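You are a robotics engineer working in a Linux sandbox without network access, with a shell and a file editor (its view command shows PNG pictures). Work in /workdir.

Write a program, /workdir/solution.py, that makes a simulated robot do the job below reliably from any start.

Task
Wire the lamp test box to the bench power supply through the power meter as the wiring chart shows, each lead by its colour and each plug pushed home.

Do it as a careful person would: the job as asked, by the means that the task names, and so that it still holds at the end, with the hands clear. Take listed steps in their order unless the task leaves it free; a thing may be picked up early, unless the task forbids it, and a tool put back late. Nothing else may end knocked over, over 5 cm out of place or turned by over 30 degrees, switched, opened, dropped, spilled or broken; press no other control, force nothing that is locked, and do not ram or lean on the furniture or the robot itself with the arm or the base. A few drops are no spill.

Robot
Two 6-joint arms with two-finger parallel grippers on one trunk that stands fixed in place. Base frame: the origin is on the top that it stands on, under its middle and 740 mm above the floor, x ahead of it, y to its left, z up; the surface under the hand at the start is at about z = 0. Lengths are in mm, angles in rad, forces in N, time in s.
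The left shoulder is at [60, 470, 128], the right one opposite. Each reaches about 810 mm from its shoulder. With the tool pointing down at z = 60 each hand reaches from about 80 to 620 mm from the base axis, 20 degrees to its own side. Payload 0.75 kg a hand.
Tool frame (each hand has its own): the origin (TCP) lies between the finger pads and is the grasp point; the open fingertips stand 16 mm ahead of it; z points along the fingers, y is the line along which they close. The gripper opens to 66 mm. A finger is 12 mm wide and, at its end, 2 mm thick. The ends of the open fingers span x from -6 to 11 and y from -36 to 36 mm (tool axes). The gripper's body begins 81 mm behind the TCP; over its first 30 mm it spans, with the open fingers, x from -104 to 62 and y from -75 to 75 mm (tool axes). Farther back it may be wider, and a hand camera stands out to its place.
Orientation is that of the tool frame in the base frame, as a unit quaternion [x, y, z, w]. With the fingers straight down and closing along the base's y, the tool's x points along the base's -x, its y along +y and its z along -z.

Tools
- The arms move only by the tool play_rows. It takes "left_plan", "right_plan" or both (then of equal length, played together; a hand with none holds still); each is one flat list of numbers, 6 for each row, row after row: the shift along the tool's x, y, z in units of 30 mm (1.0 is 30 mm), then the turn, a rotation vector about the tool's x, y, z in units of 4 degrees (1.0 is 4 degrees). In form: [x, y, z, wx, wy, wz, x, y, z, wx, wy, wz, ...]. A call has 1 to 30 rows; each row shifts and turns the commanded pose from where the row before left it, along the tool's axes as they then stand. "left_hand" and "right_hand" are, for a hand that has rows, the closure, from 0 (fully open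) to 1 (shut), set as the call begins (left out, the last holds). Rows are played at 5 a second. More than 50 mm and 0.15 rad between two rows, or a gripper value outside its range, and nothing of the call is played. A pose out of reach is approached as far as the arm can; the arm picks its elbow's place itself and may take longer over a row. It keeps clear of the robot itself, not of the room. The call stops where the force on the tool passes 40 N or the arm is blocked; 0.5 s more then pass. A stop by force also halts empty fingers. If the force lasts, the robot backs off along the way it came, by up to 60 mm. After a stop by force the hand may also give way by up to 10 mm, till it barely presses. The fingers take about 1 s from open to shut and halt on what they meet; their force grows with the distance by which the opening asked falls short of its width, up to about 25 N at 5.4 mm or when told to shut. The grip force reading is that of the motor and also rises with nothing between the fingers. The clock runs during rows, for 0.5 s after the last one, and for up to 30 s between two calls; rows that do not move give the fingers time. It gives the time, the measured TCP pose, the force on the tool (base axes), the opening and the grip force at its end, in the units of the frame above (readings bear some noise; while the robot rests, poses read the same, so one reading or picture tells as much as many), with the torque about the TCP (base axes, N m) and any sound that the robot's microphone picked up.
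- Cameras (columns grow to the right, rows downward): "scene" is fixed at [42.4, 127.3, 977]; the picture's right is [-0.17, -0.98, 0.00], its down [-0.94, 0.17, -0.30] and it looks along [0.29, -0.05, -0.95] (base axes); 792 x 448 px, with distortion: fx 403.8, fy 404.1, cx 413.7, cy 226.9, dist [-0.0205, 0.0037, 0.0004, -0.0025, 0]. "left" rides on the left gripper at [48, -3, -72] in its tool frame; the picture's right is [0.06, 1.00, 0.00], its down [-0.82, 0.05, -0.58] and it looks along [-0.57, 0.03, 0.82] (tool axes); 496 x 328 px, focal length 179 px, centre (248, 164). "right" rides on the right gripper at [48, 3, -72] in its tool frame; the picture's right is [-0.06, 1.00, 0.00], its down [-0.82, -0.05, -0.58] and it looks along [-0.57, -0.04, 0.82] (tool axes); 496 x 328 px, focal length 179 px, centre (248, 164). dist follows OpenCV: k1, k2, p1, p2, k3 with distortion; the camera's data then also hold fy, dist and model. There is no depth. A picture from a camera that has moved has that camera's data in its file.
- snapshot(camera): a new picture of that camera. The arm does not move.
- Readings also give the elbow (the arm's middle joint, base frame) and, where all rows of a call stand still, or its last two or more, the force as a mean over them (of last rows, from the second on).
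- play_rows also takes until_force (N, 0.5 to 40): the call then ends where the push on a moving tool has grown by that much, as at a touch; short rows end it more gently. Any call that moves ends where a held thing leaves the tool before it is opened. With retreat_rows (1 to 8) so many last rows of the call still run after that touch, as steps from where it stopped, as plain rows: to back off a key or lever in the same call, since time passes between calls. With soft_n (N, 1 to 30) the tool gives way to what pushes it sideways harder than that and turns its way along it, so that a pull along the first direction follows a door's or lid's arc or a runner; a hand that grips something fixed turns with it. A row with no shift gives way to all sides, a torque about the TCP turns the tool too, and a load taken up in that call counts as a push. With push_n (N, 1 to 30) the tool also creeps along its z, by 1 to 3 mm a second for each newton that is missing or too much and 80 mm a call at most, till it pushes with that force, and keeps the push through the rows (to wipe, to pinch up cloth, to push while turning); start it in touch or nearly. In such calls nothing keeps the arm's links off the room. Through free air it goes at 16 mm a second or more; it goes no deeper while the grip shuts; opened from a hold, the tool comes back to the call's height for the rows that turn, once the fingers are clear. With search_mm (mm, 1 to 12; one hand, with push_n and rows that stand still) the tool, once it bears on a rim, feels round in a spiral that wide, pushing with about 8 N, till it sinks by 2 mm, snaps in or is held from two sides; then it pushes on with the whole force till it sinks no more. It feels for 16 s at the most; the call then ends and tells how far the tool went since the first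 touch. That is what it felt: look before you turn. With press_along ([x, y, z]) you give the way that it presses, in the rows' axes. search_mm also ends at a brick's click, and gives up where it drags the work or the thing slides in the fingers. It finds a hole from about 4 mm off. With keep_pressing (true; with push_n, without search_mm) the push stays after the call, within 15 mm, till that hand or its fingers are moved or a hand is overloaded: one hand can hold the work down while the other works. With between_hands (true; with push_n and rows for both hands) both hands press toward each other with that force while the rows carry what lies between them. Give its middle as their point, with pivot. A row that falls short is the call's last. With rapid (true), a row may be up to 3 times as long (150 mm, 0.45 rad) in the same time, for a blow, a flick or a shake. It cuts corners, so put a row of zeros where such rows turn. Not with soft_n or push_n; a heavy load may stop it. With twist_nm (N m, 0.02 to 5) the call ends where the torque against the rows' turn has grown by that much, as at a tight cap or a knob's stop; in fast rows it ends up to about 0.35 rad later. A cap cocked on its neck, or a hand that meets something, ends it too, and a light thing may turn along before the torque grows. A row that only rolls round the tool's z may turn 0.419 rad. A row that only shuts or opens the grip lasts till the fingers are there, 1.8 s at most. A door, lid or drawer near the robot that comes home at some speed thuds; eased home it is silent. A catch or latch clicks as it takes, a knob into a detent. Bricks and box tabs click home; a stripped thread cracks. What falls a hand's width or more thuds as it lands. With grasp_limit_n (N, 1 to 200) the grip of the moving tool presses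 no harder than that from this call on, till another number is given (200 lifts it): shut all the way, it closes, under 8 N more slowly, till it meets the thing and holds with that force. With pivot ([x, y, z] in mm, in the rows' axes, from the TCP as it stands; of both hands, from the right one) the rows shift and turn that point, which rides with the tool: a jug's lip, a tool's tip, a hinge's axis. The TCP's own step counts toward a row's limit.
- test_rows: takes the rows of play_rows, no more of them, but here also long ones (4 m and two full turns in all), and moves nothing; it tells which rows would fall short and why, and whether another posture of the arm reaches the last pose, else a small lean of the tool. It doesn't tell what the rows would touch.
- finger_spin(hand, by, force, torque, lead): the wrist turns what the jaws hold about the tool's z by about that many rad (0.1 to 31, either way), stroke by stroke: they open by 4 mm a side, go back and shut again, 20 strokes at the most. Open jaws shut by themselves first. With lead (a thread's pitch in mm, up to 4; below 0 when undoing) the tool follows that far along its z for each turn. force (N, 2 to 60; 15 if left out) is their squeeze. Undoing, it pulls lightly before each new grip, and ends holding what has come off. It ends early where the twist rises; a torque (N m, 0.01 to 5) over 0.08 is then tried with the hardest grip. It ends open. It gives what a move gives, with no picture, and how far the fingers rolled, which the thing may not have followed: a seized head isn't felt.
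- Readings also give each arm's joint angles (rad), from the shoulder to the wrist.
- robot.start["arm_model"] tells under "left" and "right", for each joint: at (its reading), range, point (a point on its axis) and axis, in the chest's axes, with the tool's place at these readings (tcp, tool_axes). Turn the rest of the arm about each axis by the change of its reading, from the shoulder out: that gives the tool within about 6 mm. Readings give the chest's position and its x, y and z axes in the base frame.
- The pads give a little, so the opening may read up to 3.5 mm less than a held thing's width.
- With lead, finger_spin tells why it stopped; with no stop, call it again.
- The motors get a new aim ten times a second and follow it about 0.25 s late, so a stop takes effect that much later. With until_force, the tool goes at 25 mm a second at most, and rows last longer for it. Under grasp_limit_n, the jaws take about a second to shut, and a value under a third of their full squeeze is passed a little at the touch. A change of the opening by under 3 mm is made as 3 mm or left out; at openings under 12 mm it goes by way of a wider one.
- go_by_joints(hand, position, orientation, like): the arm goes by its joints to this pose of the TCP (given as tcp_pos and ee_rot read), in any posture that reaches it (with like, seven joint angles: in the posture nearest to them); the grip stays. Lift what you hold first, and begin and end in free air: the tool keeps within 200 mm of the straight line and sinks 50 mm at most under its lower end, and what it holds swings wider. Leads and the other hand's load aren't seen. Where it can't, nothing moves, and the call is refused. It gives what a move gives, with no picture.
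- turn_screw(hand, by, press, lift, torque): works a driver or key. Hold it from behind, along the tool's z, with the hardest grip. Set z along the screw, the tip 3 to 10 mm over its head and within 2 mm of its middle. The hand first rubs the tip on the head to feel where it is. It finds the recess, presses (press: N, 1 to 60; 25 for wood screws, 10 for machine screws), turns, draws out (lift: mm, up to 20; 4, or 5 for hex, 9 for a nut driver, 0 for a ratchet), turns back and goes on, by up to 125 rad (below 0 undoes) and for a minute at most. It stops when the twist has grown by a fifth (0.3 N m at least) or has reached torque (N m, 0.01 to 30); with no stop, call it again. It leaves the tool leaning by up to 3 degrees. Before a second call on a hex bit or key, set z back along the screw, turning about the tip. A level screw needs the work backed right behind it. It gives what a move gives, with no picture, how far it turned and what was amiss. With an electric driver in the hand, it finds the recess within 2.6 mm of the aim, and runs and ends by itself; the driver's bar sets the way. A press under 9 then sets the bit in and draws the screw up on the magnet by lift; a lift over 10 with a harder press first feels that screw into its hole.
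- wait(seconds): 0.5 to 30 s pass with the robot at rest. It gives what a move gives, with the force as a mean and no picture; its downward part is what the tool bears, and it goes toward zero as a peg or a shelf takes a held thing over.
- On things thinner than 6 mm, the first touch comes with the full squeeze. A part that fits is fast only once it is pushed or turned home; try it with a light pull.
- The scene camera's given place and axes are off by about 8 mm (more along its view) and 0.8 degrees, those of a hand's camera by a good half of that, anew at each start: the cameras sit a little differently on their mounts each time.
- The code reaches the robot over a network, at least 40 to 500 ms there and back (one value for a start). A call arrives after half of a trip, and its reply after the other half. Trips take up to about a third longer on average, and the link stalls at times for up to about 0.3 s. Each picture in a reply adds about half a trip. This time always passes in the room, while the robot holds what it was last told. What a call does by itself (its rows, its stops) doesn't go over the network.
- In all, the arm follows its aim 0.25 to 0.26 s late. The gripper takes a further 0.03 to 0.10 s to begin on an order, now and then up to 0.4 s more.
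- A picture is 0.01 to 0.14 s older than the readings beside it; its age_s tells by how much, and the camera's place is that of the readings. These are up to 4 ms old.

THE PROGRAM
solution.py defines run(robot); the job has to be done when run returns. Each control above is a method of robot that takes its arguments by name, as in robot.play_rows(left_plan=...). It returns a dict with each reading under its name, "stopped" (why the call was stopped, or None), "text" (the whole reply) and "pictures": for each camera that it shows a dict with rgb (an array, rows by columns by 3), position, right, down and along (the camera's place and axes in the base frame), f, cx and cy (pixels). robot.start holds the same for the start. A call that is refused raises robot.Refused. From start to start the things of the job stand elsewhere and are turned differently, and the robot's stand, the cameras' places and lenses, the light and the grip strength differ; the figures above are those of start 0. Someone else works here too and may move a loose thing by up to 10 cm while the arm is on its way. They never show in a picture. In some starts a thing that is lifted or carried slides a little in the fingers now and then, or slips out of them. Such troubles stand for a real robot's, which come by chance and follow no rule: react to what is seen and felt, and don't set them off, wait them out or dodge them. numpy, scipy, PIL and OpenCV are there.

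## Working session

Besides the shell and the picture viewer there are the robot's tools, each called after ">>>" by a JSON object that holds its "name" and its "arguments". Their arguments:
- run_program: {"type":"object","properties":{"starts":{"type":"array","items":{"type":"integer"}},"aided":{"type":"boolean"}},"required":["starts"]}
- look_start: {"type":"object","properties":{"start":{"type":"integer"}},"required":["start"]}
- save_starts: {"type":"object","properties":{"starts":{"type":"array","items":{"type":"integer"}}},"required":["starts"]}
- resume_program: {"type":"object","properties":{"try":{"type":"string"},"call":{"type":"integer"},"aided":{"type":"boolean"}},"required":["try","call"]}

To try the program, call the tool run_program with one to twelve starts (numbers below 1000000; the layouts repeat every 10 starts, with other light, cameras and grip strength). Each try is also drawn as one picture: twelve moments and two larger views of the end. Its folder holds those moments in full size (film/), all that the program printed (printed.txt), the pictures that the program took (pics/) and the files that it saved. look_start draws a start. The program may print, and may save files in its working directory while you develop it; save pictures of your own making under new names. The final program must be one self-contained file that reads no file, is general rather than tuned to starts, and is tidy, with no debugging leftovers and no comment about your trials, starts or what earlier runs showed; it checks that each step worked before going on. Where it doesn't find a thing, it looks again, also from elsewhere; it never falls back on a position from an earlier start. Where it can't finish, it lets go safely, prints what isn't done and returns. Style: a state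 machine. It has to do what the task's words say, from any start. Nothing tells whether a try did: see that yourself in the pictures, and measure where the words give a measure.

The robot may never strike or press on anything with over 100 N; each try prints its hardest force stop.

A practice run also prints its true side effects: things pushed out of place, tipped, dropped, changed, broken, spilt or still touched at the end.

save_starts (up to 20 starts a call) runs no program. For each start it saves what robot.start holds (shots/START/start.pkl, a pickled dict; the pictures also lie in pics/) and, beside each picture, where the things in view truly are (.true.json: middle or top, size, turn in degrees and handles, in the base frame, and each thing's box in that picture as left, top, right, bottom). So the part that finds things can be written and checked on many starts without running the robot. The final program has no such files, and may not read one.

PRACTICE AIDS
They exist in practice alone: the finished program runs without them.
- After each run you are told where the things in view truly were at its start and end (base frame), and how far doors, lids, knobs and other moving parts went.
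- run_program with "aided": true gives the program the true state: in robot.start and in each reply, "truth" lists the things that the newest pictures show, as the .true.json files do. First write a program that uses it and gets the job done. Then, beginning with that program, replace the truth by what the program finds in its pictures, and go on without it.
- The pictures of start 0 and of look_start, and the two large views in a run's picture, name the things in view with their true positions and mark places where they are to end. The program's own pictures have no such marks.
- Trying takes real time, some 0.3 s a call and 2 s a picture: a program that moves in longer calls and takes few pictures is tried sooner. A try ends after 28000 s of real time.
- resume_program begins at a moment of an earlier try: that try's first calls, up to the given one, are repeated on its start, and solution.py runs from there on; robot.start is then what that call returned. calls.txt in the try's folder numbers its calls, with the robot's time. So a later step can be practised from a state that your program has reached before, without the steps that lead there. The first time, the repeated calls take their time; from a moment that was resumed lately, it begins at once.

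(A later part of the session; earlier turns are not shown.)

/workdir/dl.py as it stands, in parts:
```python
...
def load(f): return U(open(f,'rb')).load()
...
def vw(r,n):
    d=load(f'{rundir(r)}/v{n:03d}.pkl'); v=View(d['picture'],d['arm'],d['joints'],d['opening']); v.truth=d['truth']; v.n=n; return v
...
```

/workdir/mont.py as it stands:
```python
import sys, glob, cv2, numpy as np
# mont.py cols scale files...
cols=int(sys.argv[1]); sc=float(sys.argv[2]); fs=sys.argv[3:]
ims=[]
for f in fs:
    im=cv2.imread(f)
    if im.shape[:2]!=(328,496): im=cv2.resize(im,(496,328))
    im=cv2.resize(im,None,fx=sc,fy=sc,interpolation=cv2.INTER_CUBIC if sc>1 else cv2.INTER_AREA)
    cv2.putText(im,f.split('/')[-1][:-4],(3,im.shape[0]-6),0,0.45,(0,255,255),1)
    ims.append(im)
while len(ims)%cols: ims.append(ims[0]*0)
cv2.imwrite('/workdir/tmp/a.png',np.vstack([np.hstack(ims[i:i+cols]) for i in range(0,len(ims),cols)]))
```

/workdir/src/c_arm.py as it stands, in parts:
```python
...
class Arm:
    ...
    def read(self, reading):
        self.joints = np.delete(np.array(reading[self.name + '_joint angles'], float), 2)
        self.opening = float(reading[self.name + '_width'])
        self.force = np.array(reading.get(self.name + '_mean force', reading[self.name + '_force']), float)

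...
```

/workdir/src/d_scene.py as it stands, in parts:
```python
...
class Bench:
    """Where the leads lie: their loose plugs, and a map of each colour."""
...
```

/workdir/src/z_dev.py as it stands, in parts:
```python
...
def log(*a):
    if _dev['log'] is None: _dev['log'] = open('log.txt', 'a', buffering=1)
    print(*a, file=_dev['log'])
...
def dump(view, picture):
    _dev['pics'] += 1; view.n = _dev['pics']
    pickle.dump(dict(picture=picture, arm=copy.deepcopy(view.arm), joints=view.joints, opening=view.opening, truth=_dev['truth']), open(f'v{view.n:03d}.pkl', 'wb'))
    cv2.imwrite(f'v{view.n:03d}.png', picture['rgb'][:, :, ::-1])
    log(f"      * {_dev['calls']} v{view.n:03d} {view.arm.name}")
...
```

View /workdir/tmp/a.png

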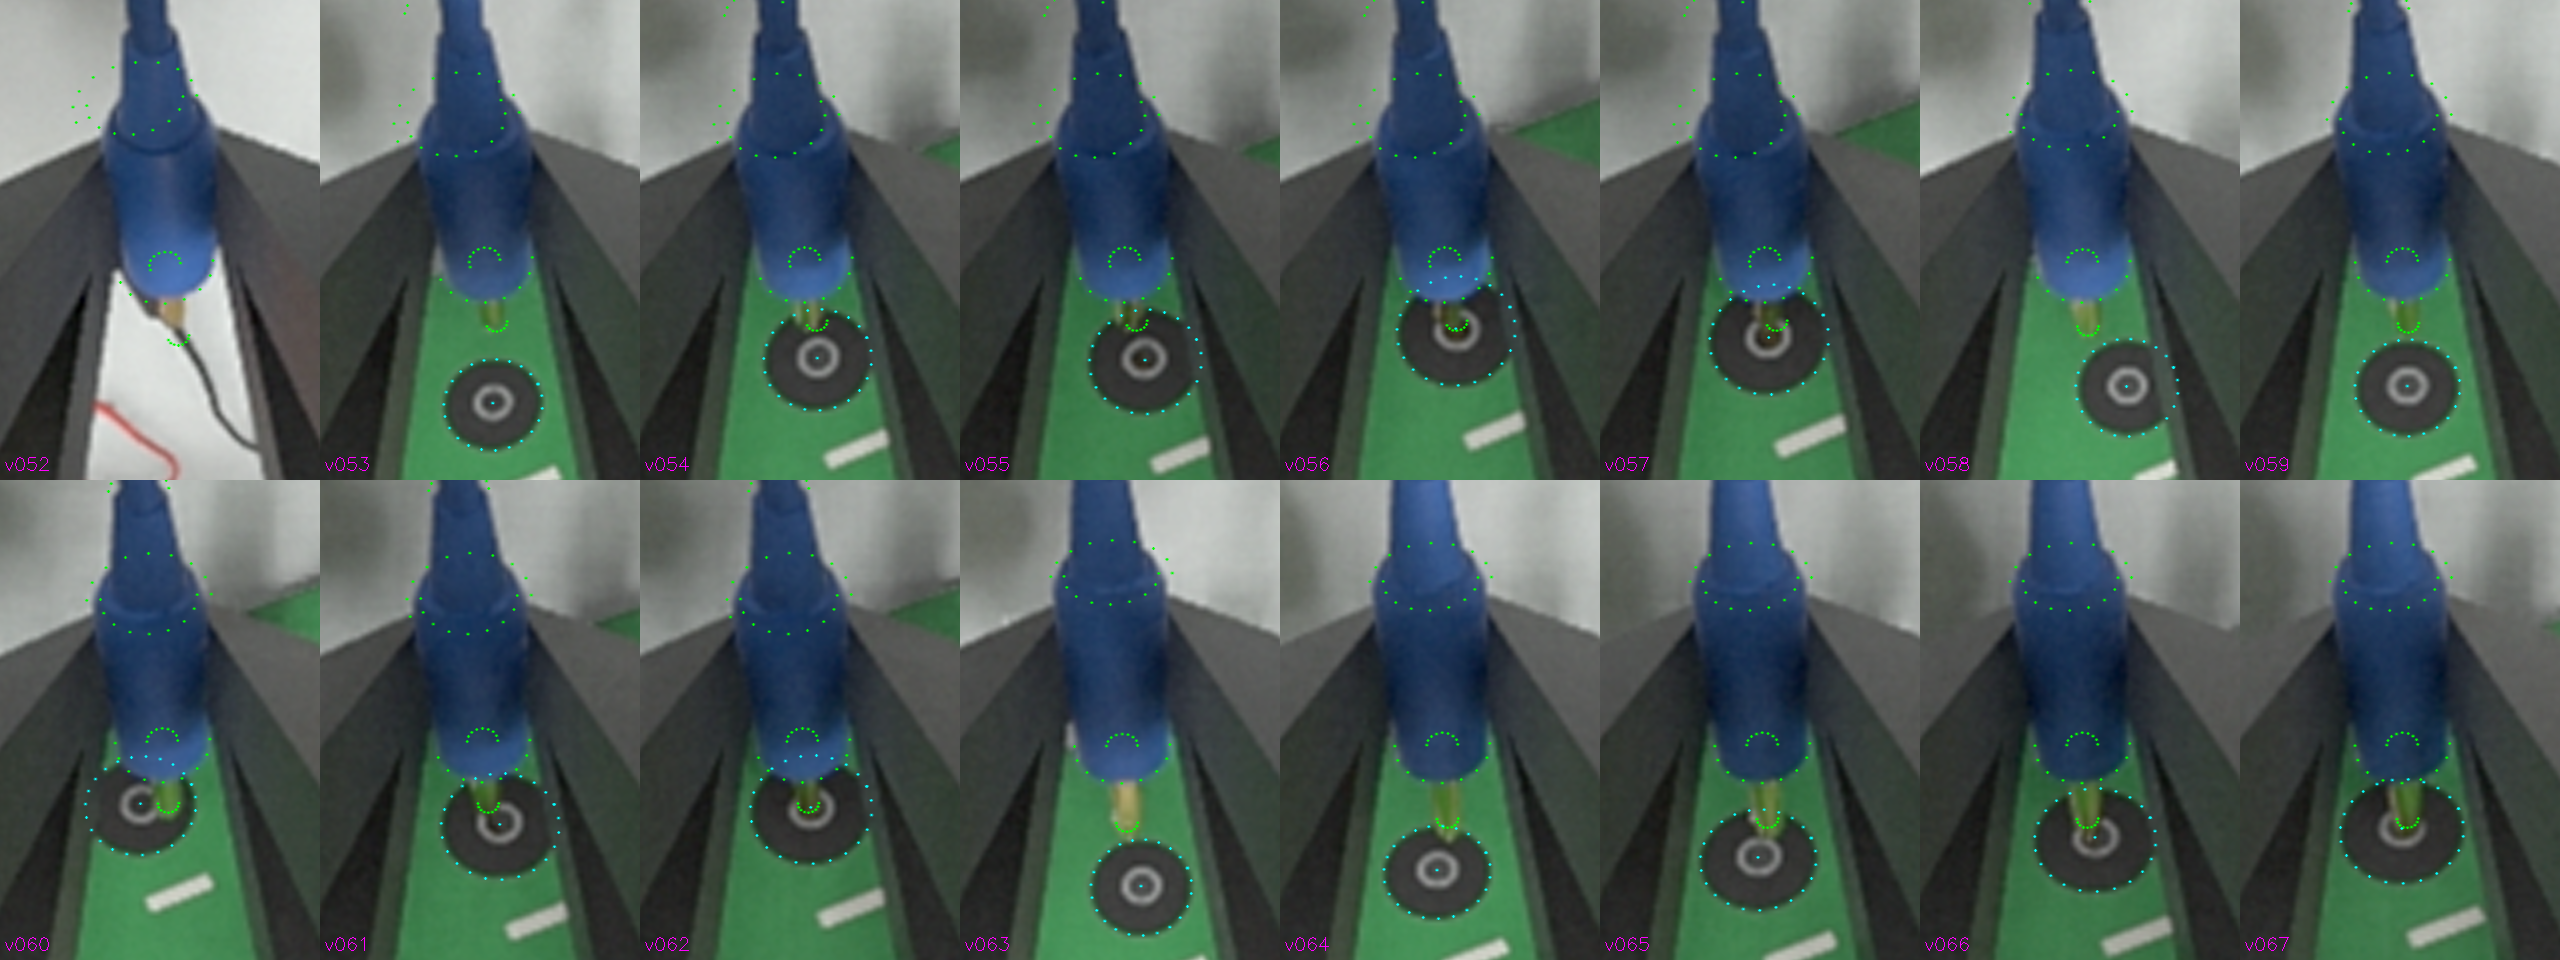

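```bash
cd /workdir && awk '/== pick call/{n++} n==5' runs/025_start21/log.txt | head -0; awk '/^move blue right \(.lamp/{n++} n==1' runs/025_start21/log.txt | grep -v "^collar\|moved\|^\s*\* " | cut -c1-130 | sed 's/  */ /g' | grep -v "^ \. .* l \[" | sed -n '1,52p'; grep -h "^mount\|^calib2" runs/025_start21/log.txt | cut -c1-250; sed -n '/^class Grip/,$p' src/d_scene.py; python mont.py 3 1.3 runs/025_start21/v{050,051,052}.png
```

```text
move blue right ('lamp', 1) [247. 138. 6.] tilt 24 lean 0 cost 0.0
== check_box call 157 t 251.3 real 353
 . 159 r [309. -19.3 124.2] lead [ 4 11 -28 2 4 6] F [-2.73 -7.64 -1.71] w 66.0
fit_box lamp 2 2 [-0.2 -0.4 0.4] 0.4
== pick call 160 t 257.8 real 358
 . 161 r [245.1 130.6 66. ] lead [ -4 3 -14 16 -1 -8] F [ -4.46 -11.98 -0.92] w 23.3
plug [246.1 138.3 6. ] 79.5 1.0 clutter 0.0
 . 163 r [245.6 135.8 47.7] lead [-5 2 4 16 -6 -8] F [0.3 2. 3.2] w 23.3
 . 164 r [245.9 132.6 43.2] lead [ -3 -14 10 16 -12 -9] F [0.8 7. 1.5] w 23.3
plug [245.8 137.9 6. ] 79.5 1.0 clutter 0.0
 . 166 r [245.5 131.4 21.2] lead [ 4 4 -1 14 0 -6] F [0.1 0.9 2.8] w 23.3
== take_hold call 166 t 267.3 real 365
 . 167 r [246. 132. 16.4] lead [ 6 0 -8 11 -5 0] F [ -3.9 -12.7 0.6] w 23.3
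 . 168 r [247.3 132.8 16.9] lead [ 2 0 -2 12 0 -2] F [-1.5 -3.5 2. ] w 23.3
 . 169 r [244. 133. 16.6] lead [-3 0 -2 12 -4 -2] F [-3.13 -7.95 2.06] w 15.4
 . 170 r [244.1 133.2 17.1] lead [ 1 3 3 18 -11 -6] F [ -4.2 -12.4 4. ] w 15.2
touch err [ 1.1 0.8 -1. ]
 . 171 r [242.1 134.6 18. ] lead [ -1 2 7 11 -12 -4] F [ -4.35 -12.13 4.08] w 10.6
in hand [ 3.9 -3.1 -12. ] w 10.6
== lift call 171 t 273.2 real 370
 . 172 r [243.5 130.7 61.8] lead [ -2 -27 -16 7 2 5] F [-0.9 -0.5 -4.1] w 10.6
grip (array([-1.4, -1.3, -8.2]), 18.3, 3.1) 4.0
== carry call 173 t 275.4 real 374
lean 20
 . 174 r [332.5 -38.6 86.3] lead [ -4 -18 6 7 -7 0] F [ 3.46 7.23 -1.35] w 10.6
 . 175 r [337.9 -41. 49.1] lead [ 1 8 1 -2 2 3] F [0.1 1.5 2. ] w 10.6
wide 0.97 [-0. -1. 0.]
grip (array([-0.3, -0.8, -8. ]), 24.6, 2.9) 4.26
 tip error [31.6 -2.5 -3.6]
 true plug [347.0, -32.0, 38.0] -4 mine [339.6 -38.8 41.2] -3.9 socket [398. -42.2 35.8]
== hold_lamp call 176 t 281.8 real 388
hold 10 [519. -36. 103. -15. 25. -30.]
holding [-3.2 1.2 0.3] [ 1.7 8.01 27.18]
== line_up call 182 t 295.2 real 409
 . 183 r [350.3 -42. 44.7] lead [ 8 5 5 9 2 -8] F [0.2 0.9 2.3] w 10.6
grip (array([-0.1, -0.4, -8. ]), 24.8, 3.3) 3.67
 tip error [17.7 -0.6 -2.1]
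 true plug [361.0, -34.0, 34.0] 2 mine [353.1 -39.7 37.1] 2.2 socket [397.7 -41.6 36. ]
 . 185 r [353.7 -43.4 42. ] lead [ -2 6 -13 -1 1 -1] F [-3.6 -5.9 0. ] w 10.6
 tip error [14.1 0.1 0. ]
 true plug [365.0, -35.0, 32.0] 2 mine [356.4 -41.2 34.4] 1.7 socket [397.4 -42.1 35.3]
 . 187 r [361.7 -42.8 44.5] lead [ -4 7 -14 8 -2 -8] F [-4.8 -7.2 1.4] w 10.6
 tip error [ 6. 0. -1.8]
 true plug [373.0, -35.0, 33.0] 2 mine [364.5 -40.6 36.9] 2.6 socket [397.4 -41.5 36.3]
 . 189 r [361.4 -41.5 43.6] lead [-10 9 -17 5 3 -11] F [-7.9 -6.8 1.7] w 10.6
 tip error [ 5.8 -1.5 -1. ]
 true plug [373.0, -33.0, 33.0] 2 mine [364.2 -39.2 36. ] 1.8 socket [396.9 -41.7 35.9]
== enter call 190 t 301.7 real 424
 . 191 r [361.8 -38.6 39. ] lead [-29 7 -21 -2 -1 -10] F [-10.8 -9.1 2.2] w 10.6
 . 192 r [363.3 -37.4 37.2] lead [-85 2 -26 -23 -7 -4] F [-20.98 -9.35 1.32] w 10.6
entered 5.6>4.1 8.4
== back_off call 192 t 305.3 real 431
mount right [ 40.4   2.7 -61.2] 7
mount left [ 44.7  -2.4 -72.4] 9
calib2 62 [9, 7, 6, 11, 3, 10, 6, 7] 0.18 [ 0.4  0.2 -0.1 -2.6  1.9  2.5 -0.2  0.  -0.1] [ 0.5  0.3 -0.2 -0.  -0.4 -0.9  0.2 -0.  -0. ] {'lamp': Box(name='lamp', foot=array([397.34504672, -21.11485521,   0.        ]), heading=-0.031133424929440913, f
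class Grip:
    """A plug in the fingers: its middle in tool axes, and the tilt and swing that make it level."""
    colour: str
    middle: np.ndarray
    tilt: float
    swing: float = 0.0

    @classmethod
    def usual(cls, colour, tilt=GRIP_TILT):
        frame = tool_axes(0, tilt)
        return cls(colour, np.array([GRIP_BACK, 0, (frame @ FINGERTIP)[2] + PLUG_RADIUS]) @ frame, tilt)

    def plug(self, position, axes):
        axis = tool_axes(0, self.tilt).T @ level(self.swing)
        return Plug(self.colour, position + axes @ self.middle, axes @ axis)

    def stance_for(self, tip, heading, lean):
        """The tool's pose that lays the plug level along a heading, its tip on a point."""
        angles = heading - self.swing * np.cos(lean), self.tilt + self.swing * np.sin(lean), lean
        return stance(tip - self.plug(np.zeros(3), tool_axes(*angles)).tip, *angles)


def fit_grip(view, grip, spread, hidden=None):
    """How the plug lies in the fingers now, from the outline of its nose and pin, and that outline's
    contrast over the misfit. It may have slid (along, across, up), pitched between the pads or swung."""
    tool = view.arm.tool(view.joints)
    frame = tool_axes(0, grip.tilt)
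    pivot = grip.middle + (PAD_MIDDLE - grip.middle) @ frame[0] * frame[0]

    def grip_at(values):
        tilt = grip.tilt + values[3] * DEG
        middle = pivot + (frame @ (grip.middle - pivot) + values[:3]) @ tool_axes(0, tilt)
        return Grip(grip.colour, middle, tilt, grip.swing + values[4] * DEG)

    def window(trials):
        outline = np.vstack([view.project(cone_points(grip_at(values).plug(*tool), cone))
                             for values in trials for cone in ((9, 5.85, PLUG_FRONT, 5.85), PLUG_PIN)])
        pixels = pixels_near(outline, 4, view.light.shape)
        pixels = pixels[cv2.erode(view.free.astype(np.uint8), np.ones((3, 3)))[pixels[:, 1], pixels[:, 0]] > 0]
        return pixels[~hidden(pixels)] if hidden else pixels

    def misfit(values):
        nonlocal quality
        shell, pin = plug_silhouette(view, grip_at(values).plug(*tool), pixels, 0.9)
        slope, rest = (pixels - pixels.mean(0)) / 10, 1 - shell - pin
        terms = np.column_stack([shell, rest, pin, shell[:, None] * slope, rest[:, None] * slope])
        shades = np.sqrt(view.balanced[pixels[:, 1], pixels[:, 0]])
        colours = np.linalg.solve(terms.T @ terms + np.diag([0.01] * 3 + [2.0] * 4), terms.T @ shades)
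        errors = terms @ colours - shades
        quality = np.linalg.norm(colours[0] - colours[1]) / np.sqrt(3 * np.mean(errors ** 2))
        return np.r_[errors.ravel() / 0.2, values / spread]

    quality = 0.0
    trials = [np.array([0, 0, 0, pitch, 0]) for pitch in np.linspace(-2.5, 2.5, 21) * spread[3]]
    pixels = window(trials[::5])
    if len(pixels) < 60:
        return grip, 0.0
    values = min(trials, key=lambda values: np.sum(misfit(values) ** 2))
    for _ in range(2):
        pixels = window([values])
        if len(pixels) < 60:
            return grip, 0.0
        values = solve(misfit, values, np.full(5, 0.02), 8, robust=1.5)
    misfit(values)
    return grip_at(values), quality
```

View /workdir/tmp/a.png

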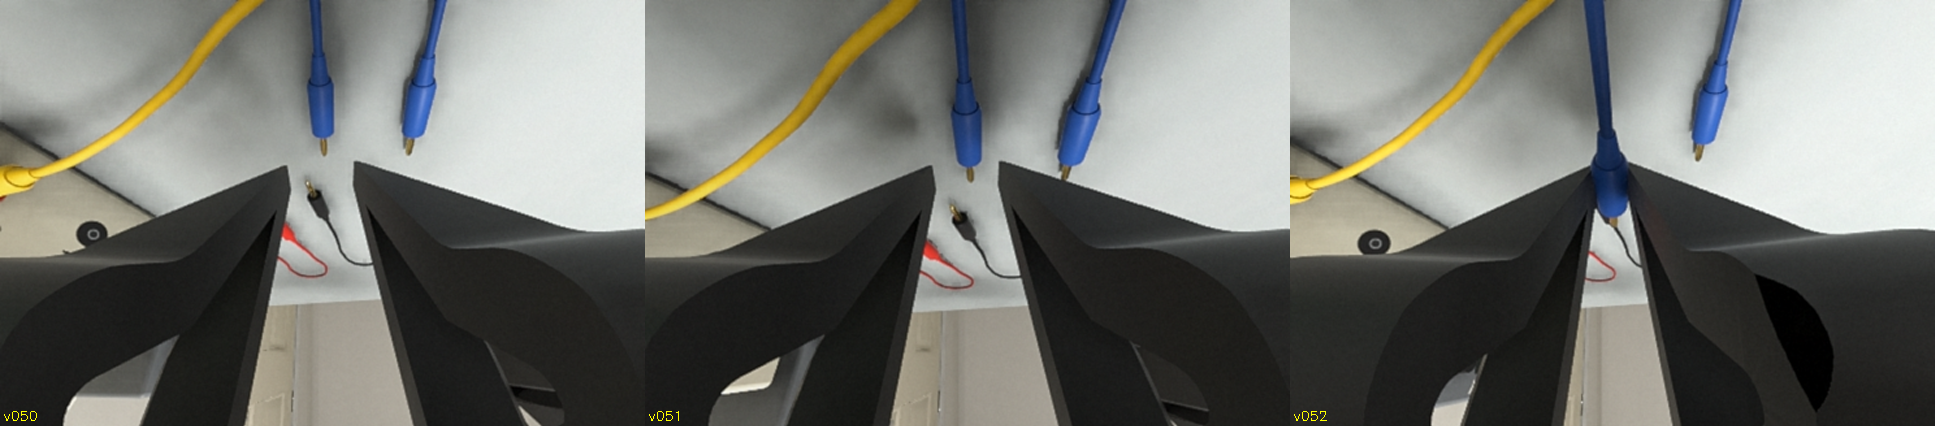

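```bash
cd /workdir && grep -n "^found blue\|^      \* " runs/025_start26/log.txt | sed -n '/v11[4-9]/,/v120/p' | head -8 | cut -c1-200; grep "^found blue" runs/025_start26/log.txt | tail -2 | cut -c1-200;  grep "^found black" runs/025_start29/log.txt | cut -c1-200 | uniq | head; grep "^bother\|^move" runs/025_start26/log.txt | cut -c1-150; ls runs/025_start26/v11*.png | head -3; python mont.py 3 1.3 runs/025_start26/v{115,116,117}.png runs/025_start29/v{152,153,154}.png
```

```text
834:      * 349 v114 right
863:      * 361 v115 left
864:found blue []
867:      * 363 v116 left
868:found blue []
871:      * 365 v117 left
872:found blue []
877:      * 368 v118 right
found blue []
found blue [(array([165.,  50.]), 121, 0.98, {})]
found black [(array([305., 198.]), -91, 0.87, {}), (array([345., 198.]), -91, 0.81, {'red': 0.12})]
found black [(array([305., 198.]), -91, 0.79, {'red': 0.02, 'black': 0.28}), (array([323., 203.]), -106, 0.77, {'red': 0.06, 'black': 0.12})]
found black []
found black [(array([298., 204.]), -28, 0.73, {'black': 0.38})]
found black [(array([297., 199.]), -28, 0.84, {'black': 0.29}), (array([304., 214.]), -42, 0.85, {'black': 0.2})]
found black [(array([346., 150.]), -28, 0.85, {'red': 0.04})]
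bother {'red': (-3.3,), 'black': (2.0, 'red', 'yellow'), 'yellow': (-1.4, 'blue'), 'blue': (-1.0, 'yellow')}
move red left ('supply', 0) [342. 314.   6.] tilt 24 lean 0 cost 0.0
bother {'red': (-3.1,), 'black': (1.0, 'red', 'yellow'), 'yellow': (-1.4, 'blue'), 'blue': (-1.0, 'yellow')}
move red left ('meter', 0) [321. 264.   6.] tilt 24 lean -8 cost 0.4
bother {'black': (-0.0, 'yellow'), 'yellow': (-1.4, 'blue'), 'blue': (-1.0, 'yellow')}
move blue left shift [277.  99.   6.] tilt 24 lean 0 cost 0.0
move blue left shift [309.  81.   6.] tilt 24 lean 0 cost 0.0
bother {'black': (-0.1, 'yellow'), 'yellow': (-2.4, 'blue'), 'blue': (-0.1, 'yellow')}
move yellow right ('lamp', 0) [300. 100.   6.] tilt 24 lean 0 cost 0.0
bother {'black': (-2.0,), 'yellow': (-2.3,), 'blue': (-1.1, 'yellow')}
move yellow left ('meter', 2) [237. 134.   6.] tilt 24 lean 0 cost 0.0
bother {'black': (-2.1,), 'blue': (-2.4,)}
move blue right ('lamp', 1) [260.  62.   6.] tilt 24 lean 0 cost 0.0
bother {'black': (-2.1,), 'blue': (0.0,)}
bother {'black': (-2.1,), 'blue': (0.0,)}
bother {'black': (-2.1,), 'blue': (0.0,)}
bother {'black': (-2.1,), 'blue': (0.0,)}
bother {'black': (-2.1,), 'blue': (0.0,)}
move black left ('supply', 1) [224. 202.   6.] tilt 24 lean 0 cost 0.0
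bother {'black': (-1.9,), 'blue': (0.0,)}
move black left ('meter', 1) [186. 206.   6.] tilt 24 lean 0 cost 0.0
bother {'blue': (-1.7,)}
move blue left ('meter', 3) [165.  50.   6.] tilt 24 lean -8 cost 0.9
runs/025_start26/v110.png
runs/025_start26/v111.png
runs/025_start26/v112.png
```

View /workdir/tmp/a.png

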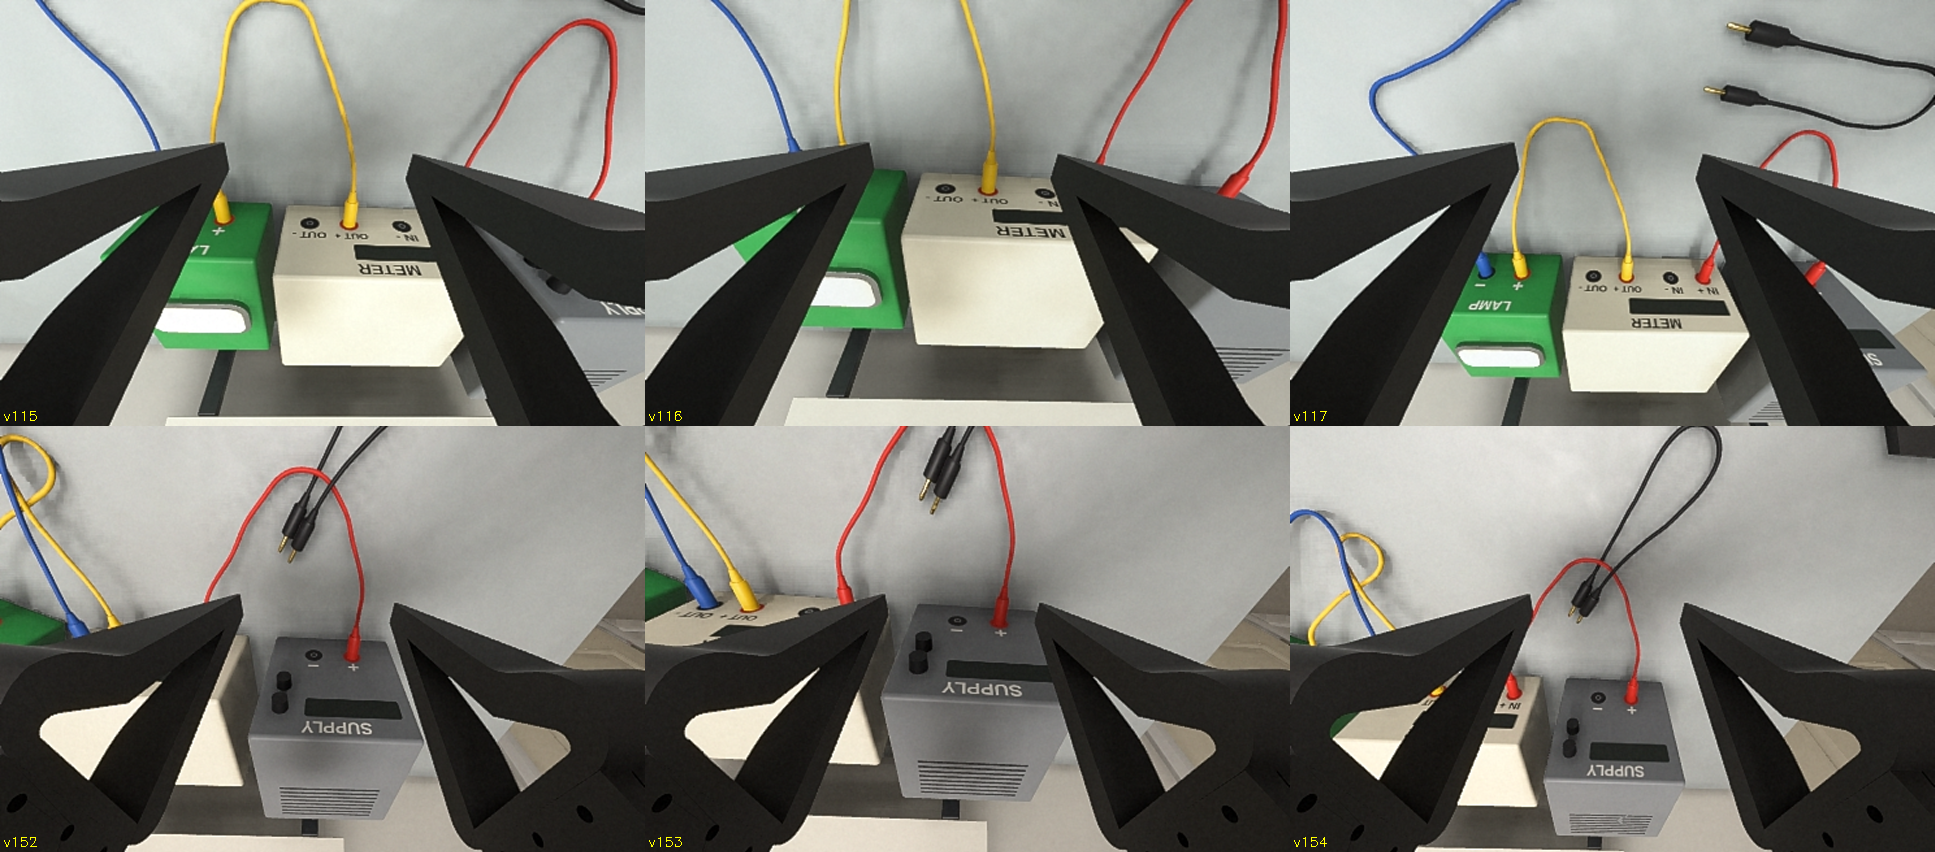

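```bash
cd /workdir && sed -n 20,75p src/a_head.py; grep -n "^def \|^class \|    def " src/b_vision.py src/d_scene.py | cut -c1-130; cat dl.py
```

```text
PLUG_FRONT, PLUG_TIP, PLUG_TAIL = 12.5, 29.5, -24.5
PLUG_SHELL = ((-12.5, 5.85, PLUG_FRONT, 5.85), (PLUG_TAIL, 2.4, -12.5, 4.55), (-29.0, 1.85, PLUG_TAIL, 1.85))
PLUG_PIN = (PLUG_FRONT, 1.9, PLUG_TIP - 0.5, 1.5)
SEATED_NOSE = 14.5  # from the middle of a seated plug's outline to the panel
BRASS = 0.42  # how yellow a pin looks, next to yellow plastic

# The boxes: width, depth, height, and the sockets as (offset to the left, colour of the collar).
SOCKET_HEIGHT, COLLAR_RADIUS = 36.0, 9.0
BOX_SIZE = {'supply': (130, 150, 132), 'meter': (180, 150, 102), 'lamp': (120, 150, 95)}
BOX_SOCKETS = {'supply': ((20, 'red'), (-20, 'black')),
               'meter': ((64, 'red'), (26, 'black'), (-26, 'red'), (-64, 'black')),
               'lamp': ((20, 'red'), (-20, 'black'))}

# The part of the bench on which leads are looked for, as a grid of points.
BENCH_STEP = 1.5
BENCH = np.stack(np.broadcast_arrays(np.arange(90, 470, BENCH_STEP)[:, None], np.arange(-400, 560, BENCH_STEP), PLUG_RADIUS), -1)

# The chart: its terminals' places from left to right, and the light that each ink takes from the paper.
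CHART_DOTS = (-159, -125, -52, -20, 24, 56, 125, 159)
CHART_INKS = {'red': (0.1, 0.7, 0.7), 'black': (0.7, 0.7, 0.7), 'yellow': (0.03, 0.15, 0.65), 'blue': (0.7, 0.55, 0.25)}

# Outline of one finger as its camera sees it (tool axes, y from the pad's face).
FINGER_OUTLINE = np.array([[18.8, 28.4, -42.5], [7.4, 1.5, 16.0], [7.4, 0.3, 16.0],
                           [-2.4, 0.3, 16.0], [-27.2, 7.0, -53.5]])
PAD_MIDDLE = np.array([2.5, 0.0, 11.0])  # where the pads bear on a plug
FINGERTIP = np.array([7.4, 0.0, 16.0])  # the corner of the fingers that meets the bench first
GRIP_TILT = 24 * DEG  # the pin then shows between the fingers, and the hand clears the boxes
GRIP_BACK = 6.0  # the tool point's place behind the middle of a plug's body


# ---------------------------------------------------------------------------------- geometry

def unit(vector):
    return vector / np.linalg.norm(vector)


def level(heading):
    """The horizontal unit vector of a heading."""
    return np.array([np.cos(heading), np.sin(heading), 0.0])


def heading_of(vector):
    return np.arctan2(vector[1], vector[0])


def wrap(angle):
    return (angle + np.pi) % (2 * np.pi) - np.pi


def turn(rotation_vector):
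    return cv2.Rodrigues(np.asarray(rotation_vector, float))[0]


def turn_between(axes_from, axes_to):
    """The rotation vector, in the first axes, that carries them into the second."""
    return Rotation.from_matrix(axes_from.T @ axes_to).as_rotvec()
src/b_vision.py:4:def sample(image, pixels):
src/b_vision.py:12:def outside_distance(points, pixels):
src/b_vision.py:21:def coverage(distance, blur):
src/b_vision.py:25:def pixels_near(points, margin, shape):
src/b_vision.py:33:class View:
src/b_vision.py:36:    def __init__(self, picture, arm, joints, opening):
src/b_vision.py:44:    def place(self):
src/b_vision.py:48:    def project(self, points):
src/b_vision.py:52:    def rays(self, pixels):
src/b_vision.py:56:    def on_level(self, pixels, height):
src/b_vision.py:60:    def scale_at(self, point):
src/b_vision.py:64:    def finger_outlines(self, mount):
src/b_vision.py:71:    def paint(self):
src/b_vision.py:98:    def at(self, image, points):
src/b_vision.py:102:def fit_mount(views):
src/b_vision.py:112:    def distance(place, pixels):
src/b_vision.py:123:def cone_points(plug, cone):
src/b_vision.py:131:def plug_silhouette(view, plug, pixels, blur):
src/b_vision.py:139:def covered_by(view, plug, margin=2.5):
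src/b_vision.py:145:def fit_plug(view, plug_at, spread, hidden=None):
src/b_vision.py:162:        def misfit(values):
src/b_vision.py:180:def solve(errors_of, start, steps, rounds, robust=1e9):
src/b_vision.py:182:    def cost(errors):
src/b_vision.py:203:def fit_lying_plug(view, guess):
src/b_vision.py:204:    def plug_at(values):
src/b_vision.py:210:def fit_seated_plug(view, box, index):
src/b_vision.py:214:    def plug_at(values):
src/b_vision.py:221:def find_plugs(view, colour, shown):
src/b_vision.py:242:def cable_behind(view, plug):
src/b_vision.py:253:def plug_guesses(view, colour, spots):
src/b_vision.py:272:def collar_score(view, centres, heading, colour):
src/b_vision.py:283:def face_kind(view, box):
src/b_vision.py:297:def find_boxes(view, seated=None):
src/b_vision.py:313:    def shifted(scores, heading, inward, left):
src/b_vision.py:340:def fit_collar(view, guess, heading, hidden=None):
src/b_vision.py:351:    def radii(values, rays):
src/b_vision.py:369:        def misfit(trial):
src/d_scene.py:4:def sight_collar(view, box, index):
src/d_scene.py:13:def socket_sightings(view, box):
src/d_scene.py:19:def socket_marks(view, box):
src/d_scene.py:31:def fit_box(view, guess):
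src/d_scene.py:33:    def box_at(values):
src/d_scene.py:36:    def misfit(values):
src/d_scene.py:58:def calibrate(arms, boxes, sockets, marks):
src/d_scene.py:67:    def misfit(values):
src/d_scene.py:87:def group_plugs(found):
src/d_scene.py:101:def chart_colours(view, meter):
src/d_scene.py:130:def cable_share(view, plug, along, across, colour):
src/d_scene.py:136:def clutter(view, plug):
src/d_scene.py:145:class Bench:
src/d_scene.py:148:    def __init__(self, body):
src/d_scene.py:154:    def open_ground(self):
src/d_scene.py:162:    def shown(self, view):
src/d_scene.py:166:    def plugs_in(self, view, colours=COLOURS):
src/d_scene.py:176:    def note(self, view, plugs):
src/d_scene.py:187:    def forget(self, colour):
src/d_scene.py:195:    def clearance(self, colour, points):
src/d_scene.py:203:class Grip:
src/d_scene.py:211:    def usual(cls, colour, tilt=GRIP_TILT):
src/d_scene.py:215:    def plug(self, position, axes):
src/d_scene.py:219:    def stance_for(self, tip, heading, lean):
src/d_scene.py:225:def fit_grip(view, grip, spread, hidden=None):
src/d_scene.py:232:    def grip_at(values):
src/d_scene.py:237:    def window(trials):
src/d_scene.py:244:    def misfit(values):
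"""load dumps of a run with the current source"""
import sys,types,pickle,glob,os
src=''.join(open(f).read() for f in sorted(glob.glob('/workdir/src/[a-y]_*.py')))
src+='\ndef log(*a): print(*a) if VERBOSE[0] else None\nVERBOSE=[1]\n'
S=types.ModuleType('S'); sys.modules['S']=S; exec(compile(src,'S','exec'),S.__dict__)
globals().update({k:v for k,v in S.__dict__.items() if not k.startswith('__')})
np.set_printoptions(suppress=True,linewidth=200,legacy='1.25')
class U(pickle.Unpickler):
    def find_class(s,m,n):
        return getattr(S,n) if n in ('Arm','Body','Box','Plug','Grip','Move','View','Bench') else super().find_class(m,n)
def load(f): return U(open(f,'rb')).load()
def rundir(r): return glob.glob(f'/workdir/runs/{r}*')[0] if not str(r).startswith('/') else r
def vw(r,n):
    d=load(f'{rundir(r)}/v{n:03d}.pkl'); v=View(d['picture'],d['arm'],d['joints'],d['opening']); v.truth=d['truth']; v.n=n; return v
def state(r,call=None):
    fs=sorted(glob.glob(f'{rundir(r)}/state*.pkl'))
    if call is not None: fs=[f for f in fs if int(os.path.basename(f)[5:9])<=call]
    j=Job.__new__(Job); j.__dict__.update(load(fs[-1])[0]); return j
def crop(view, plug, socket=None, k=5):
    u = view.project(plug.middle + 14 * plug.axis)
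    M = np.array([[k, 0, 130 - k * u[0]], [0, k, 200 - k * u[1]]])
    im = cv2.warpAffine((255 * (view.rgb[:, :, ::-1] / 255) ** .7).astype(np.uint8), M, (260, 380), flags=cv2.INTER_CUBIC)
    def draw(P, c):
        for p in P: cv2.circle(im, tuple(np.rint(((p - u) * k + [130, 200]) * 4).astype(int).tolist()), 3, c, -1, cv2.LINE_AA, 2)
    for cone in (PLUG_SHELL[0], PLUG_SHELL[1], PLUG_PIN):
        P = view.project(cone_points(plug, cone)); draw(P[cv2.convexHull(P.astype(np.float32), returnPoints=False).ravel()], (0, 255, 0))
    cv2.putText(im, f'v{view.n:03d}', (4, 370), 0, .6, (255, 0, 255), 1)
    return im
def sheet(ims,cols=6):
    ims=list(ims)
    while len(ims)%cols: ims.append(ims[0]*0)
    cv2.imwrite('/workdir/tmp/a.png',np.vstack([np.hstack(ims[i:i+cols]) for i in range(0,len(ims),cols)]))
def sg(g): return (g.middle @ tool_axes(0, g.tilt).T).round(1), round(g.tilt / DEG, 1), round(g.swing / DEG, 1)
LAY={0:((479,270,0),100,(446,-70,-3)),1:((479,320,0),150,(475,-17,-1)),2:((479,220,0),50,(476,-125,-3)),3:((479,320,0),150,(485,-15,0)),4:((468,227,-1),50,(485,-115,0)),5:((442,273,0),100,(485,-65,0)),9:((466,231,6),50,(443,-154,-27))}
def layboxes(k):
    s,m,l=LAY[k]; mk=lambda n,x,y,h,d:Box(n,np.array([x,y,0.])-level(h*DEG)*d,h*DEG)
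    return dict(supply=mk('supply',*s,69.5),meter=mk('meter',485,m,0,75),lamp=mk('lamp',*l,75))
```

```bash
cd /workdir && python - <<'E'
import re
s=open('src/b_vision.py').read()
for n in ('cone_points','plug_silhouette','pixels_near','fit_plug','fit_lying_plug','fit_seated_plug','find_plugs'):
    m=re.search(r'^def '+n+r'\(.*?(?=^def |^class |^# ---|\Z)',s,re.S|re.M)
    if m: print(m.group(0).rstrip()+'\n')
s=open('src/d_scene.py').read()
print(re.search(r'^class Bench.*?(?=^def |^class |^@data)',s,re.S|re.M).group(0))
E
```

```text
def cone_points(plug, cone):
    """The two rims of a piece of a plug."""
    across = unit(np.cross(plug.axis, UP + [0.01, 0.02, 0]))
    angles = np.linspace(0, 2 * np.pi, 16, endpoint=False)[:, None]
    circle = np.cos(angles) * across + np.sin(angles) * np.cross(plug.axis, across)
    return plug.middle + np.vstack([cone[0] * plug.axis + cone[1] * circle, cone[2] * plug.axis + cone[3] * circle])

def plug_silhouette(view, plug, pixels, blur):
    """How much of each pixel the plug's shell covers, and how much its bare pin."""
    shell = np.min([outside_distance(view.project(cone_points(plug, cone)), pixels) for cone in PLUG_SHELL], 0)
    pin = outside_distance(view.project(cone_points(plug, PLUG_PIN)), pixels)
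    shell = coverage(shell, blur)
    return shell, coverage(pin, blur) * (1 - shell)

def pixels_near(points, margin, shape):
    """The whole pixels within a margin of the hull of some picture points."""
    low = np.clip(points.min(0) - margin, 0, shape[1::-1]).astype(int)
    high = np.clip(points.max(0) + margin + 1, 0, shape[1::-1]).astype(int)
    grid = np.stack(np.meshgrid(np.arange(low[0], high[0]), np.arange(low[1], high[1])), -1).reshape(-1, 2)
    return grid[outside_distance(points, grid) < margin]

def fit_plug(view, plug_at, spread, hidden=None):
    """Lay a plug's silhouette over the picture. plug_at makes a plug from some numbers, each expected
    within its spread of 0. hidden tells the pixels where the plug's colour says nothing."""
    numbers = np.zeros(len(spread))
    for blur in (2.0, 1.0):
        plug = plug_at(numbers)
        outline = view.project(cone_points(plug, (-27, 5.0, PLUG_TIP + 3, 5.0)))
        pixels = pixels_near(outline, 3 * view.scale_at(plug.middle) + 2, view.light.shape)
        pixels = pixels[view.free[pixels[:, 1], pixels[:, 0]]]
        if hidden:
            pixels = pixels[~hidden(pixels)]
        if len(pixels) < 60:
            return plug
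        shares = {name: view.share[name][pixels[:, 1], pixels[:, 0]] for name in COLOURS}
        own, brass = shares[plug.colour], shares['yellow']
        weight = 1 - np.max([shares[name] for name in COLOURS if name not in (plug.colour, 'black')], 0)

        def misfit(values):
            shell, pin = plug_silhouette(view, plug_at(values), pixels, blur)
            if plug.colour == 'yellow':
                errors = [(shell + BRASS * pin - own) * weight]
            else:
                errors = [(shell - own) * weight * (1 - pin), BRASS * pin - np.minimum(brass, BRASS)]
            return np.concatenate(errors + [values / spread])

        numbers = solve(misfit, numbers, np.full(len(spread), 0.05), 8, robust=0.35)
    plug = plug_at(numbers)
    shell, pin = plug_silhouette(view, plug, pixels, 1.0)
    own = np.maximum(own - pin, 0)
    overlap = (np.minimum(shell, own) * weight).sum() / ((np.maximum(shell, own) * weight).sum() + 3)
    pin_seen = (pin * np.minimum(brass / BRASS, 1)).sum() / (pin.sum() + 2)
    plug.match = overlap + 0.2 * pin_seen
    return plug

def fit_lying_plug(view, guess):
    def plug_at(values):
        return Plug(guess.colour, guess.middle + [values[0], values[1], 0], rot_z(values[2] * DEG) @ guess.axis)

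    return fit_plug(view, plug_at, np.array([15.0, 15.0, 40.0]))

def fit_seated_plug(view, box, index):
    """A plug that should stand in a socket, from the part of it that shows in front of the collar."""
    guess = box.plug(index)

    def plug_at(values):
        return Plug(guess.colour, guess.middle + [values[0], values[1], 0], rot_z(values[2] * DEG) @ guess.axis)

    behind = view.project(cone_points(guess, (PLUG_FRONT - 2, COLLAR_RADIUS + 2, PLUG_TIP + 8, COLLAR_RADIUS + 2)))
    return fit_plug(view, plug_at, np.array([15.0, 15.0, 20.0]), lambda pixels: outside_distance(behind, pixels) < 0)

def find_plugs(view, colour, shown):
    """The plugs of one colour that lie on the shown part of the bench, the best match first."""
    share = np.nan_to_num(view.at(view.share[colour], BENCH)) * shown
    thick = cv2.GaussianBlur(share.astype(np.float32), (0, 0), 2.4)
    count, labels, stats, _ = cv2.connectedComponentsWithStats((thick > 0.56).astype(np.uint8))
    plugs = []
    for label in range(1, count):
        if not 12 < stats[label, cv2.CC_STAT_AREA] < 900:
            continue
        for guess in plug_guesses(view, colour, BENCH[labels == label]):
            plugs.append(fit_lying_plug(view, guess))
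    kept = []
    for plug in sorted(plugs, key=lambda plug: -plug.match - 0.3 * cable_behind(view, plug)):
        if all(np.linalg.norm(plug.middle - other.middle) > 11 and
               abs((plug.middle - other.middle) @ np.cross(UP, other.axis)) + 0.2 * np.linalg.norm(plug.middle - other.middle) > 8
               for other in kept):
            kept.append(plug)
    return [plug for plug in kept if plug.match > 0.72 and cable_behind(view, plug) > 0 and
            np.isfinite(view.at(view.share[colour], plug.points(-26, 0, 24))).all()]

class Bench:
    """Where the leads lie: their loose plugs, and a map of each colour."""

    def __init__(self, body):
        self.body = body
        self.loose = {colour: [] for colour in COLOURS}
        self.cables = {colour: np.zeros(BENCH.shape[:2], bool) for colour in COLOURS}
        self.ranges = np.full(BENCH.shape[:2], np.inf)  # from how far each point of the map was seen

    def open_ground(self):
        """The part of the map that lies in front of the boxes or beside them."""
        ground = np.ones(BENCH.shape[:2], bool)
        for box in self.body.boxes.values():
            width, depth, _ = BOX_SIZE[box.name]
            ground &= block_distance(BENCH, box, (0, -width / 2, -50), (depth + 200, width / 2, 50)) > 1
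        return ground

    def shown(self, view):
        near = np.linalg.norm(BENCH - view.position, axis=-1) < min(420, 2.6 * view.position[2])
        return near & self.open_ground() & np.isfinite(view.at(view.share['red'], BENCH))

    def plugs_in(self, view, colours=COLOURS):
        """The loose plugs in a picture."""
        shown, seated = self.shown(view), self.body.seated().values()
        plugs = [plug for colour in colours for plug in find_plugs(view, colour, shown)
                 if all(np.linalg.norm(np.cross(unit(plug.middle - view.position), home.middle - view.position)) > 11
                        for home in seated if home.colour == colour)]
        for plug in plugs:
            plug.clearness, plug.clutter = view.scale_at(plug.middle) * plug.match ** 2, clutter(view, plug)
        return plugs

    def note(self, view, plugs):
        """Bring the map and the lists of plugs up to date with a picture."""
        ranges = np.linalg.norm(BENCH - view.position, axis=-1)
        nearer = self.shown(view) & (ranges < self.ranges)
        self.ranges[nearer] = ranges[nearer]
        for colour in COLOURS:
            self.cables[colour][nearer] = view.at(view.share[colour], BENCH)[nearer] > 0.45
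            still_there = [plug for plug in self.loose[colour] if not view.at(view.share[colour], plug.points(-8, 0, 8)).max() < 0.3]
            known = [(view, plug) for plug in plugs + still_there if plug.colour == colour]
            self.loose[colour] = [group[0][1] for group in group_plugs(known)]

    def forget(self, colour):
        """Look for a lead afresh, and let new sightings of the others count for more than the old ones."""
        self.loose[colour] = []
        self.cables[colour][:] = False
        self.ranges[:] = np.inf
        for plug in itertools.chain(*self.loose.values()):
            plug.clearness /= 2

    def clearance(self, colour, points):
        """How far points lie from the other leads, the boxes and the map's rim."""
        taken = ~self.open_ground() | np.any([self.cables[other] for other in COLOURS if other != colour], 0)
        distance = BENCH_STEP * cv2.distanceTransform((~taken).astype(np.uint8), cv2.DIST_L2, 3)
        return np.nan_to_num(sample(distance, (points - BENCH[0, 0])[..., 1::-1] / BENCH_STEP))
```

```bash
cd /workdir && cat > t24.py <<'E'
"""dataset of in-hand pictures of a run: (run, view no, prior grip of take_hold, socket, heading, terminal, logged grip)"""
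from dl import *
import re
out=[]
for d in sorted(glob.glob('/workdir/runs/'+sys.argv[1]+'*')):
    L=open(d+'/log.txt').read().splitlines(); seq=None; st=None
    for i,l in enumerate(L):
        if l.startswith('== '):
            st=l.split()[1]; call=int(l.split()[3])
            if st=='lift':
                j=load(f'{d}/state{call:04d}_lift.pkl')[0]; seq=dict(run=d,grip=j['grip'],terminal=j['move'].terminal,items=[],boxes=j['boxes']); out.append(seq)
        if l.startswith('      * '): n=int(l.split()[2][1:])
        if l.startswith('grip (') and seq:
            sock=None
            for m in L[i+1:i+5]:
                if m.startswith('   true plug'): sock=np.array([float(x) for x in m.split('socket')[1].strip(' []').split()])
            seq['items'].append(dict(n=n,state=st,socket=sock,old=l[5:]))
pickle.dump(out,open('tmp/grips.pkl','wb')); print(len(out),sum(len(s['items']) for s in out))
E
python t24.py 025; python - <<'E'
import sys; sys.path.insert(0,'/workdir')
from dl import *
v=vw('025_start21',53); print([t for t in v.truth if 'lamp' in t['name'] or 'blue ban' in t['name']]); print(v.balanced.max(), v.balanced.mean())
E
sed -n 64,97p src/b_vision.py; sed -n 180,201p src/b_vision.py
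```

```text
123 351
[{'name': 'blue banana plug', 'centre': [203.0, 151.0, 6.0], 'size': [12.0, 12.0, 54.0], 'yaw': 178.0, 'tilt': 90, 'foot_top_z': [-1.0, 13.0]}, {'name': 'blue banana plug', 'centre': [347.0, -32.0, 38.0], 'size': [12.0, 12.0, 54.0], 'yaw': -80.0, 'tilt': 86, 'foot_top_z': [28.0, 47.0]}, {'name': 'lamp test box', 'centre': [475.0, -17.0, 48.0], 'size': [120.0, 150.0, 95.0], 'yaw': -91.0, 'tilt': 0, 'foot_top_z': [0.0, 95.0]}]
1.3934426 0.5501547
    def finger_outlines(self, mount):
        outlines = []
        for side in (-1, 1):
            local = ((FINGER_OUTLINE + [0, self.opening / 2, 0]) * [1, side, 1] - mount) @ self.arm.mount_axes
            outlines.append(self.centre + self.focal * local[:, :2] / local[:, 2:])
        return outlines

    def paint(self):
        hidden = np.zeros(self.rgb.shape[:2], np.uint8)
        for side, outline in zip((-1, 1), self.finger_outlines(self.arm.mount)):
            shoulder = 0.62 * outline[0] + 0.38 * outline[1]
            foot = 2 * outline[4] - outline[3]
            shape = [shoulder, *outline[1:], foot, foot + [900 * side, 0], shoulder + [900 * side, 0]]
            cv2.fillPoly(hidden, [np.rint(shape).astype(np.int32)], 1)
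        margin = 3 if self.arm.mount_known else 21
        self.free = cv2.dilate(hidden, np.ones((margin, margin), np.uint8)) == 0
        shades = self.rgb[self.free]
        plain = shades[(shades.min(1) > 0.7 * shades.max(1)) & (shades.max(1) < 250)]
        plain = plain[plain.sum(1) >= np.median(plain.sum(1))]
        self.white = np.median(plain, 0)
        self.balanced = self.rgb / self.white
        red, green, blue = cv2.split(self.balanced)
        self.light = np.maximum(np.maximum(red, green), blue)
        top = self.light + 0.04
        shares = {'red': ((red - green) / top - 0.25 * (green - blue).clip(0) * 2 / top - 0.04) / 0.62,
                  'yellow': ((np.minimum(red, green) - blue) / top - 0.04) / 0.58,
                  'blue': ((blue - red) / top - 0.04) / 0.62}
        ground = cv2.GaussianBlur(np.where(self.free, self.light, np.float32(0.7)), (0, 0), 1)
        ground = cv2.morphologyEx(ground, cv2.MORPH_CLOSE, np.ones((37, 37)))
        grey = 1 - np.clip(2.5 * (self.light - self.balanced.min(2)) / top - 0.5, 0, 1)
        shares['black'] = grey * (0.66 - self.light / (ground + 0.02)) / 0.32
        self.share = {name: np.where(self.free, share.clip(0, 1), np.nan).astype(np.float32)
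                      for name, share in shares.items()}

def solve(errors_of, start, steps, rounds, robust=1e9):
    """Damped Gauss-Newton; errors beyond the robust size count less."""
    def cost(errors):
        return np.log1p((errors / robust) ** 2).sum()

    values, damping = np.array(start, float), 1e-3
    errors = errors_of(values)
    for _ in range(rounds):
        slopes = np.array([(errors_of(values + shift) - errors) / step for step, shift in zip(steps, np.diag(steps))])
        weighted = slopes / (1 + (errors / robust) ** 2)
        normal = weighted @ slopes.T
        for _ in range(5):
            change = -np.linalg.solve(normal + np.diag(damping * np.diag(normal) + 1e-9), weighted @ errors)
            trial = errors_of(values + change)
            if cost(trial) <= cost(errors):
                values, errors, damping = values + change, trial, damping / 4
                break
            damping = 8 * damping + 0.05
        if np.all(np.abs(change) < steps):
            break
    return values
```

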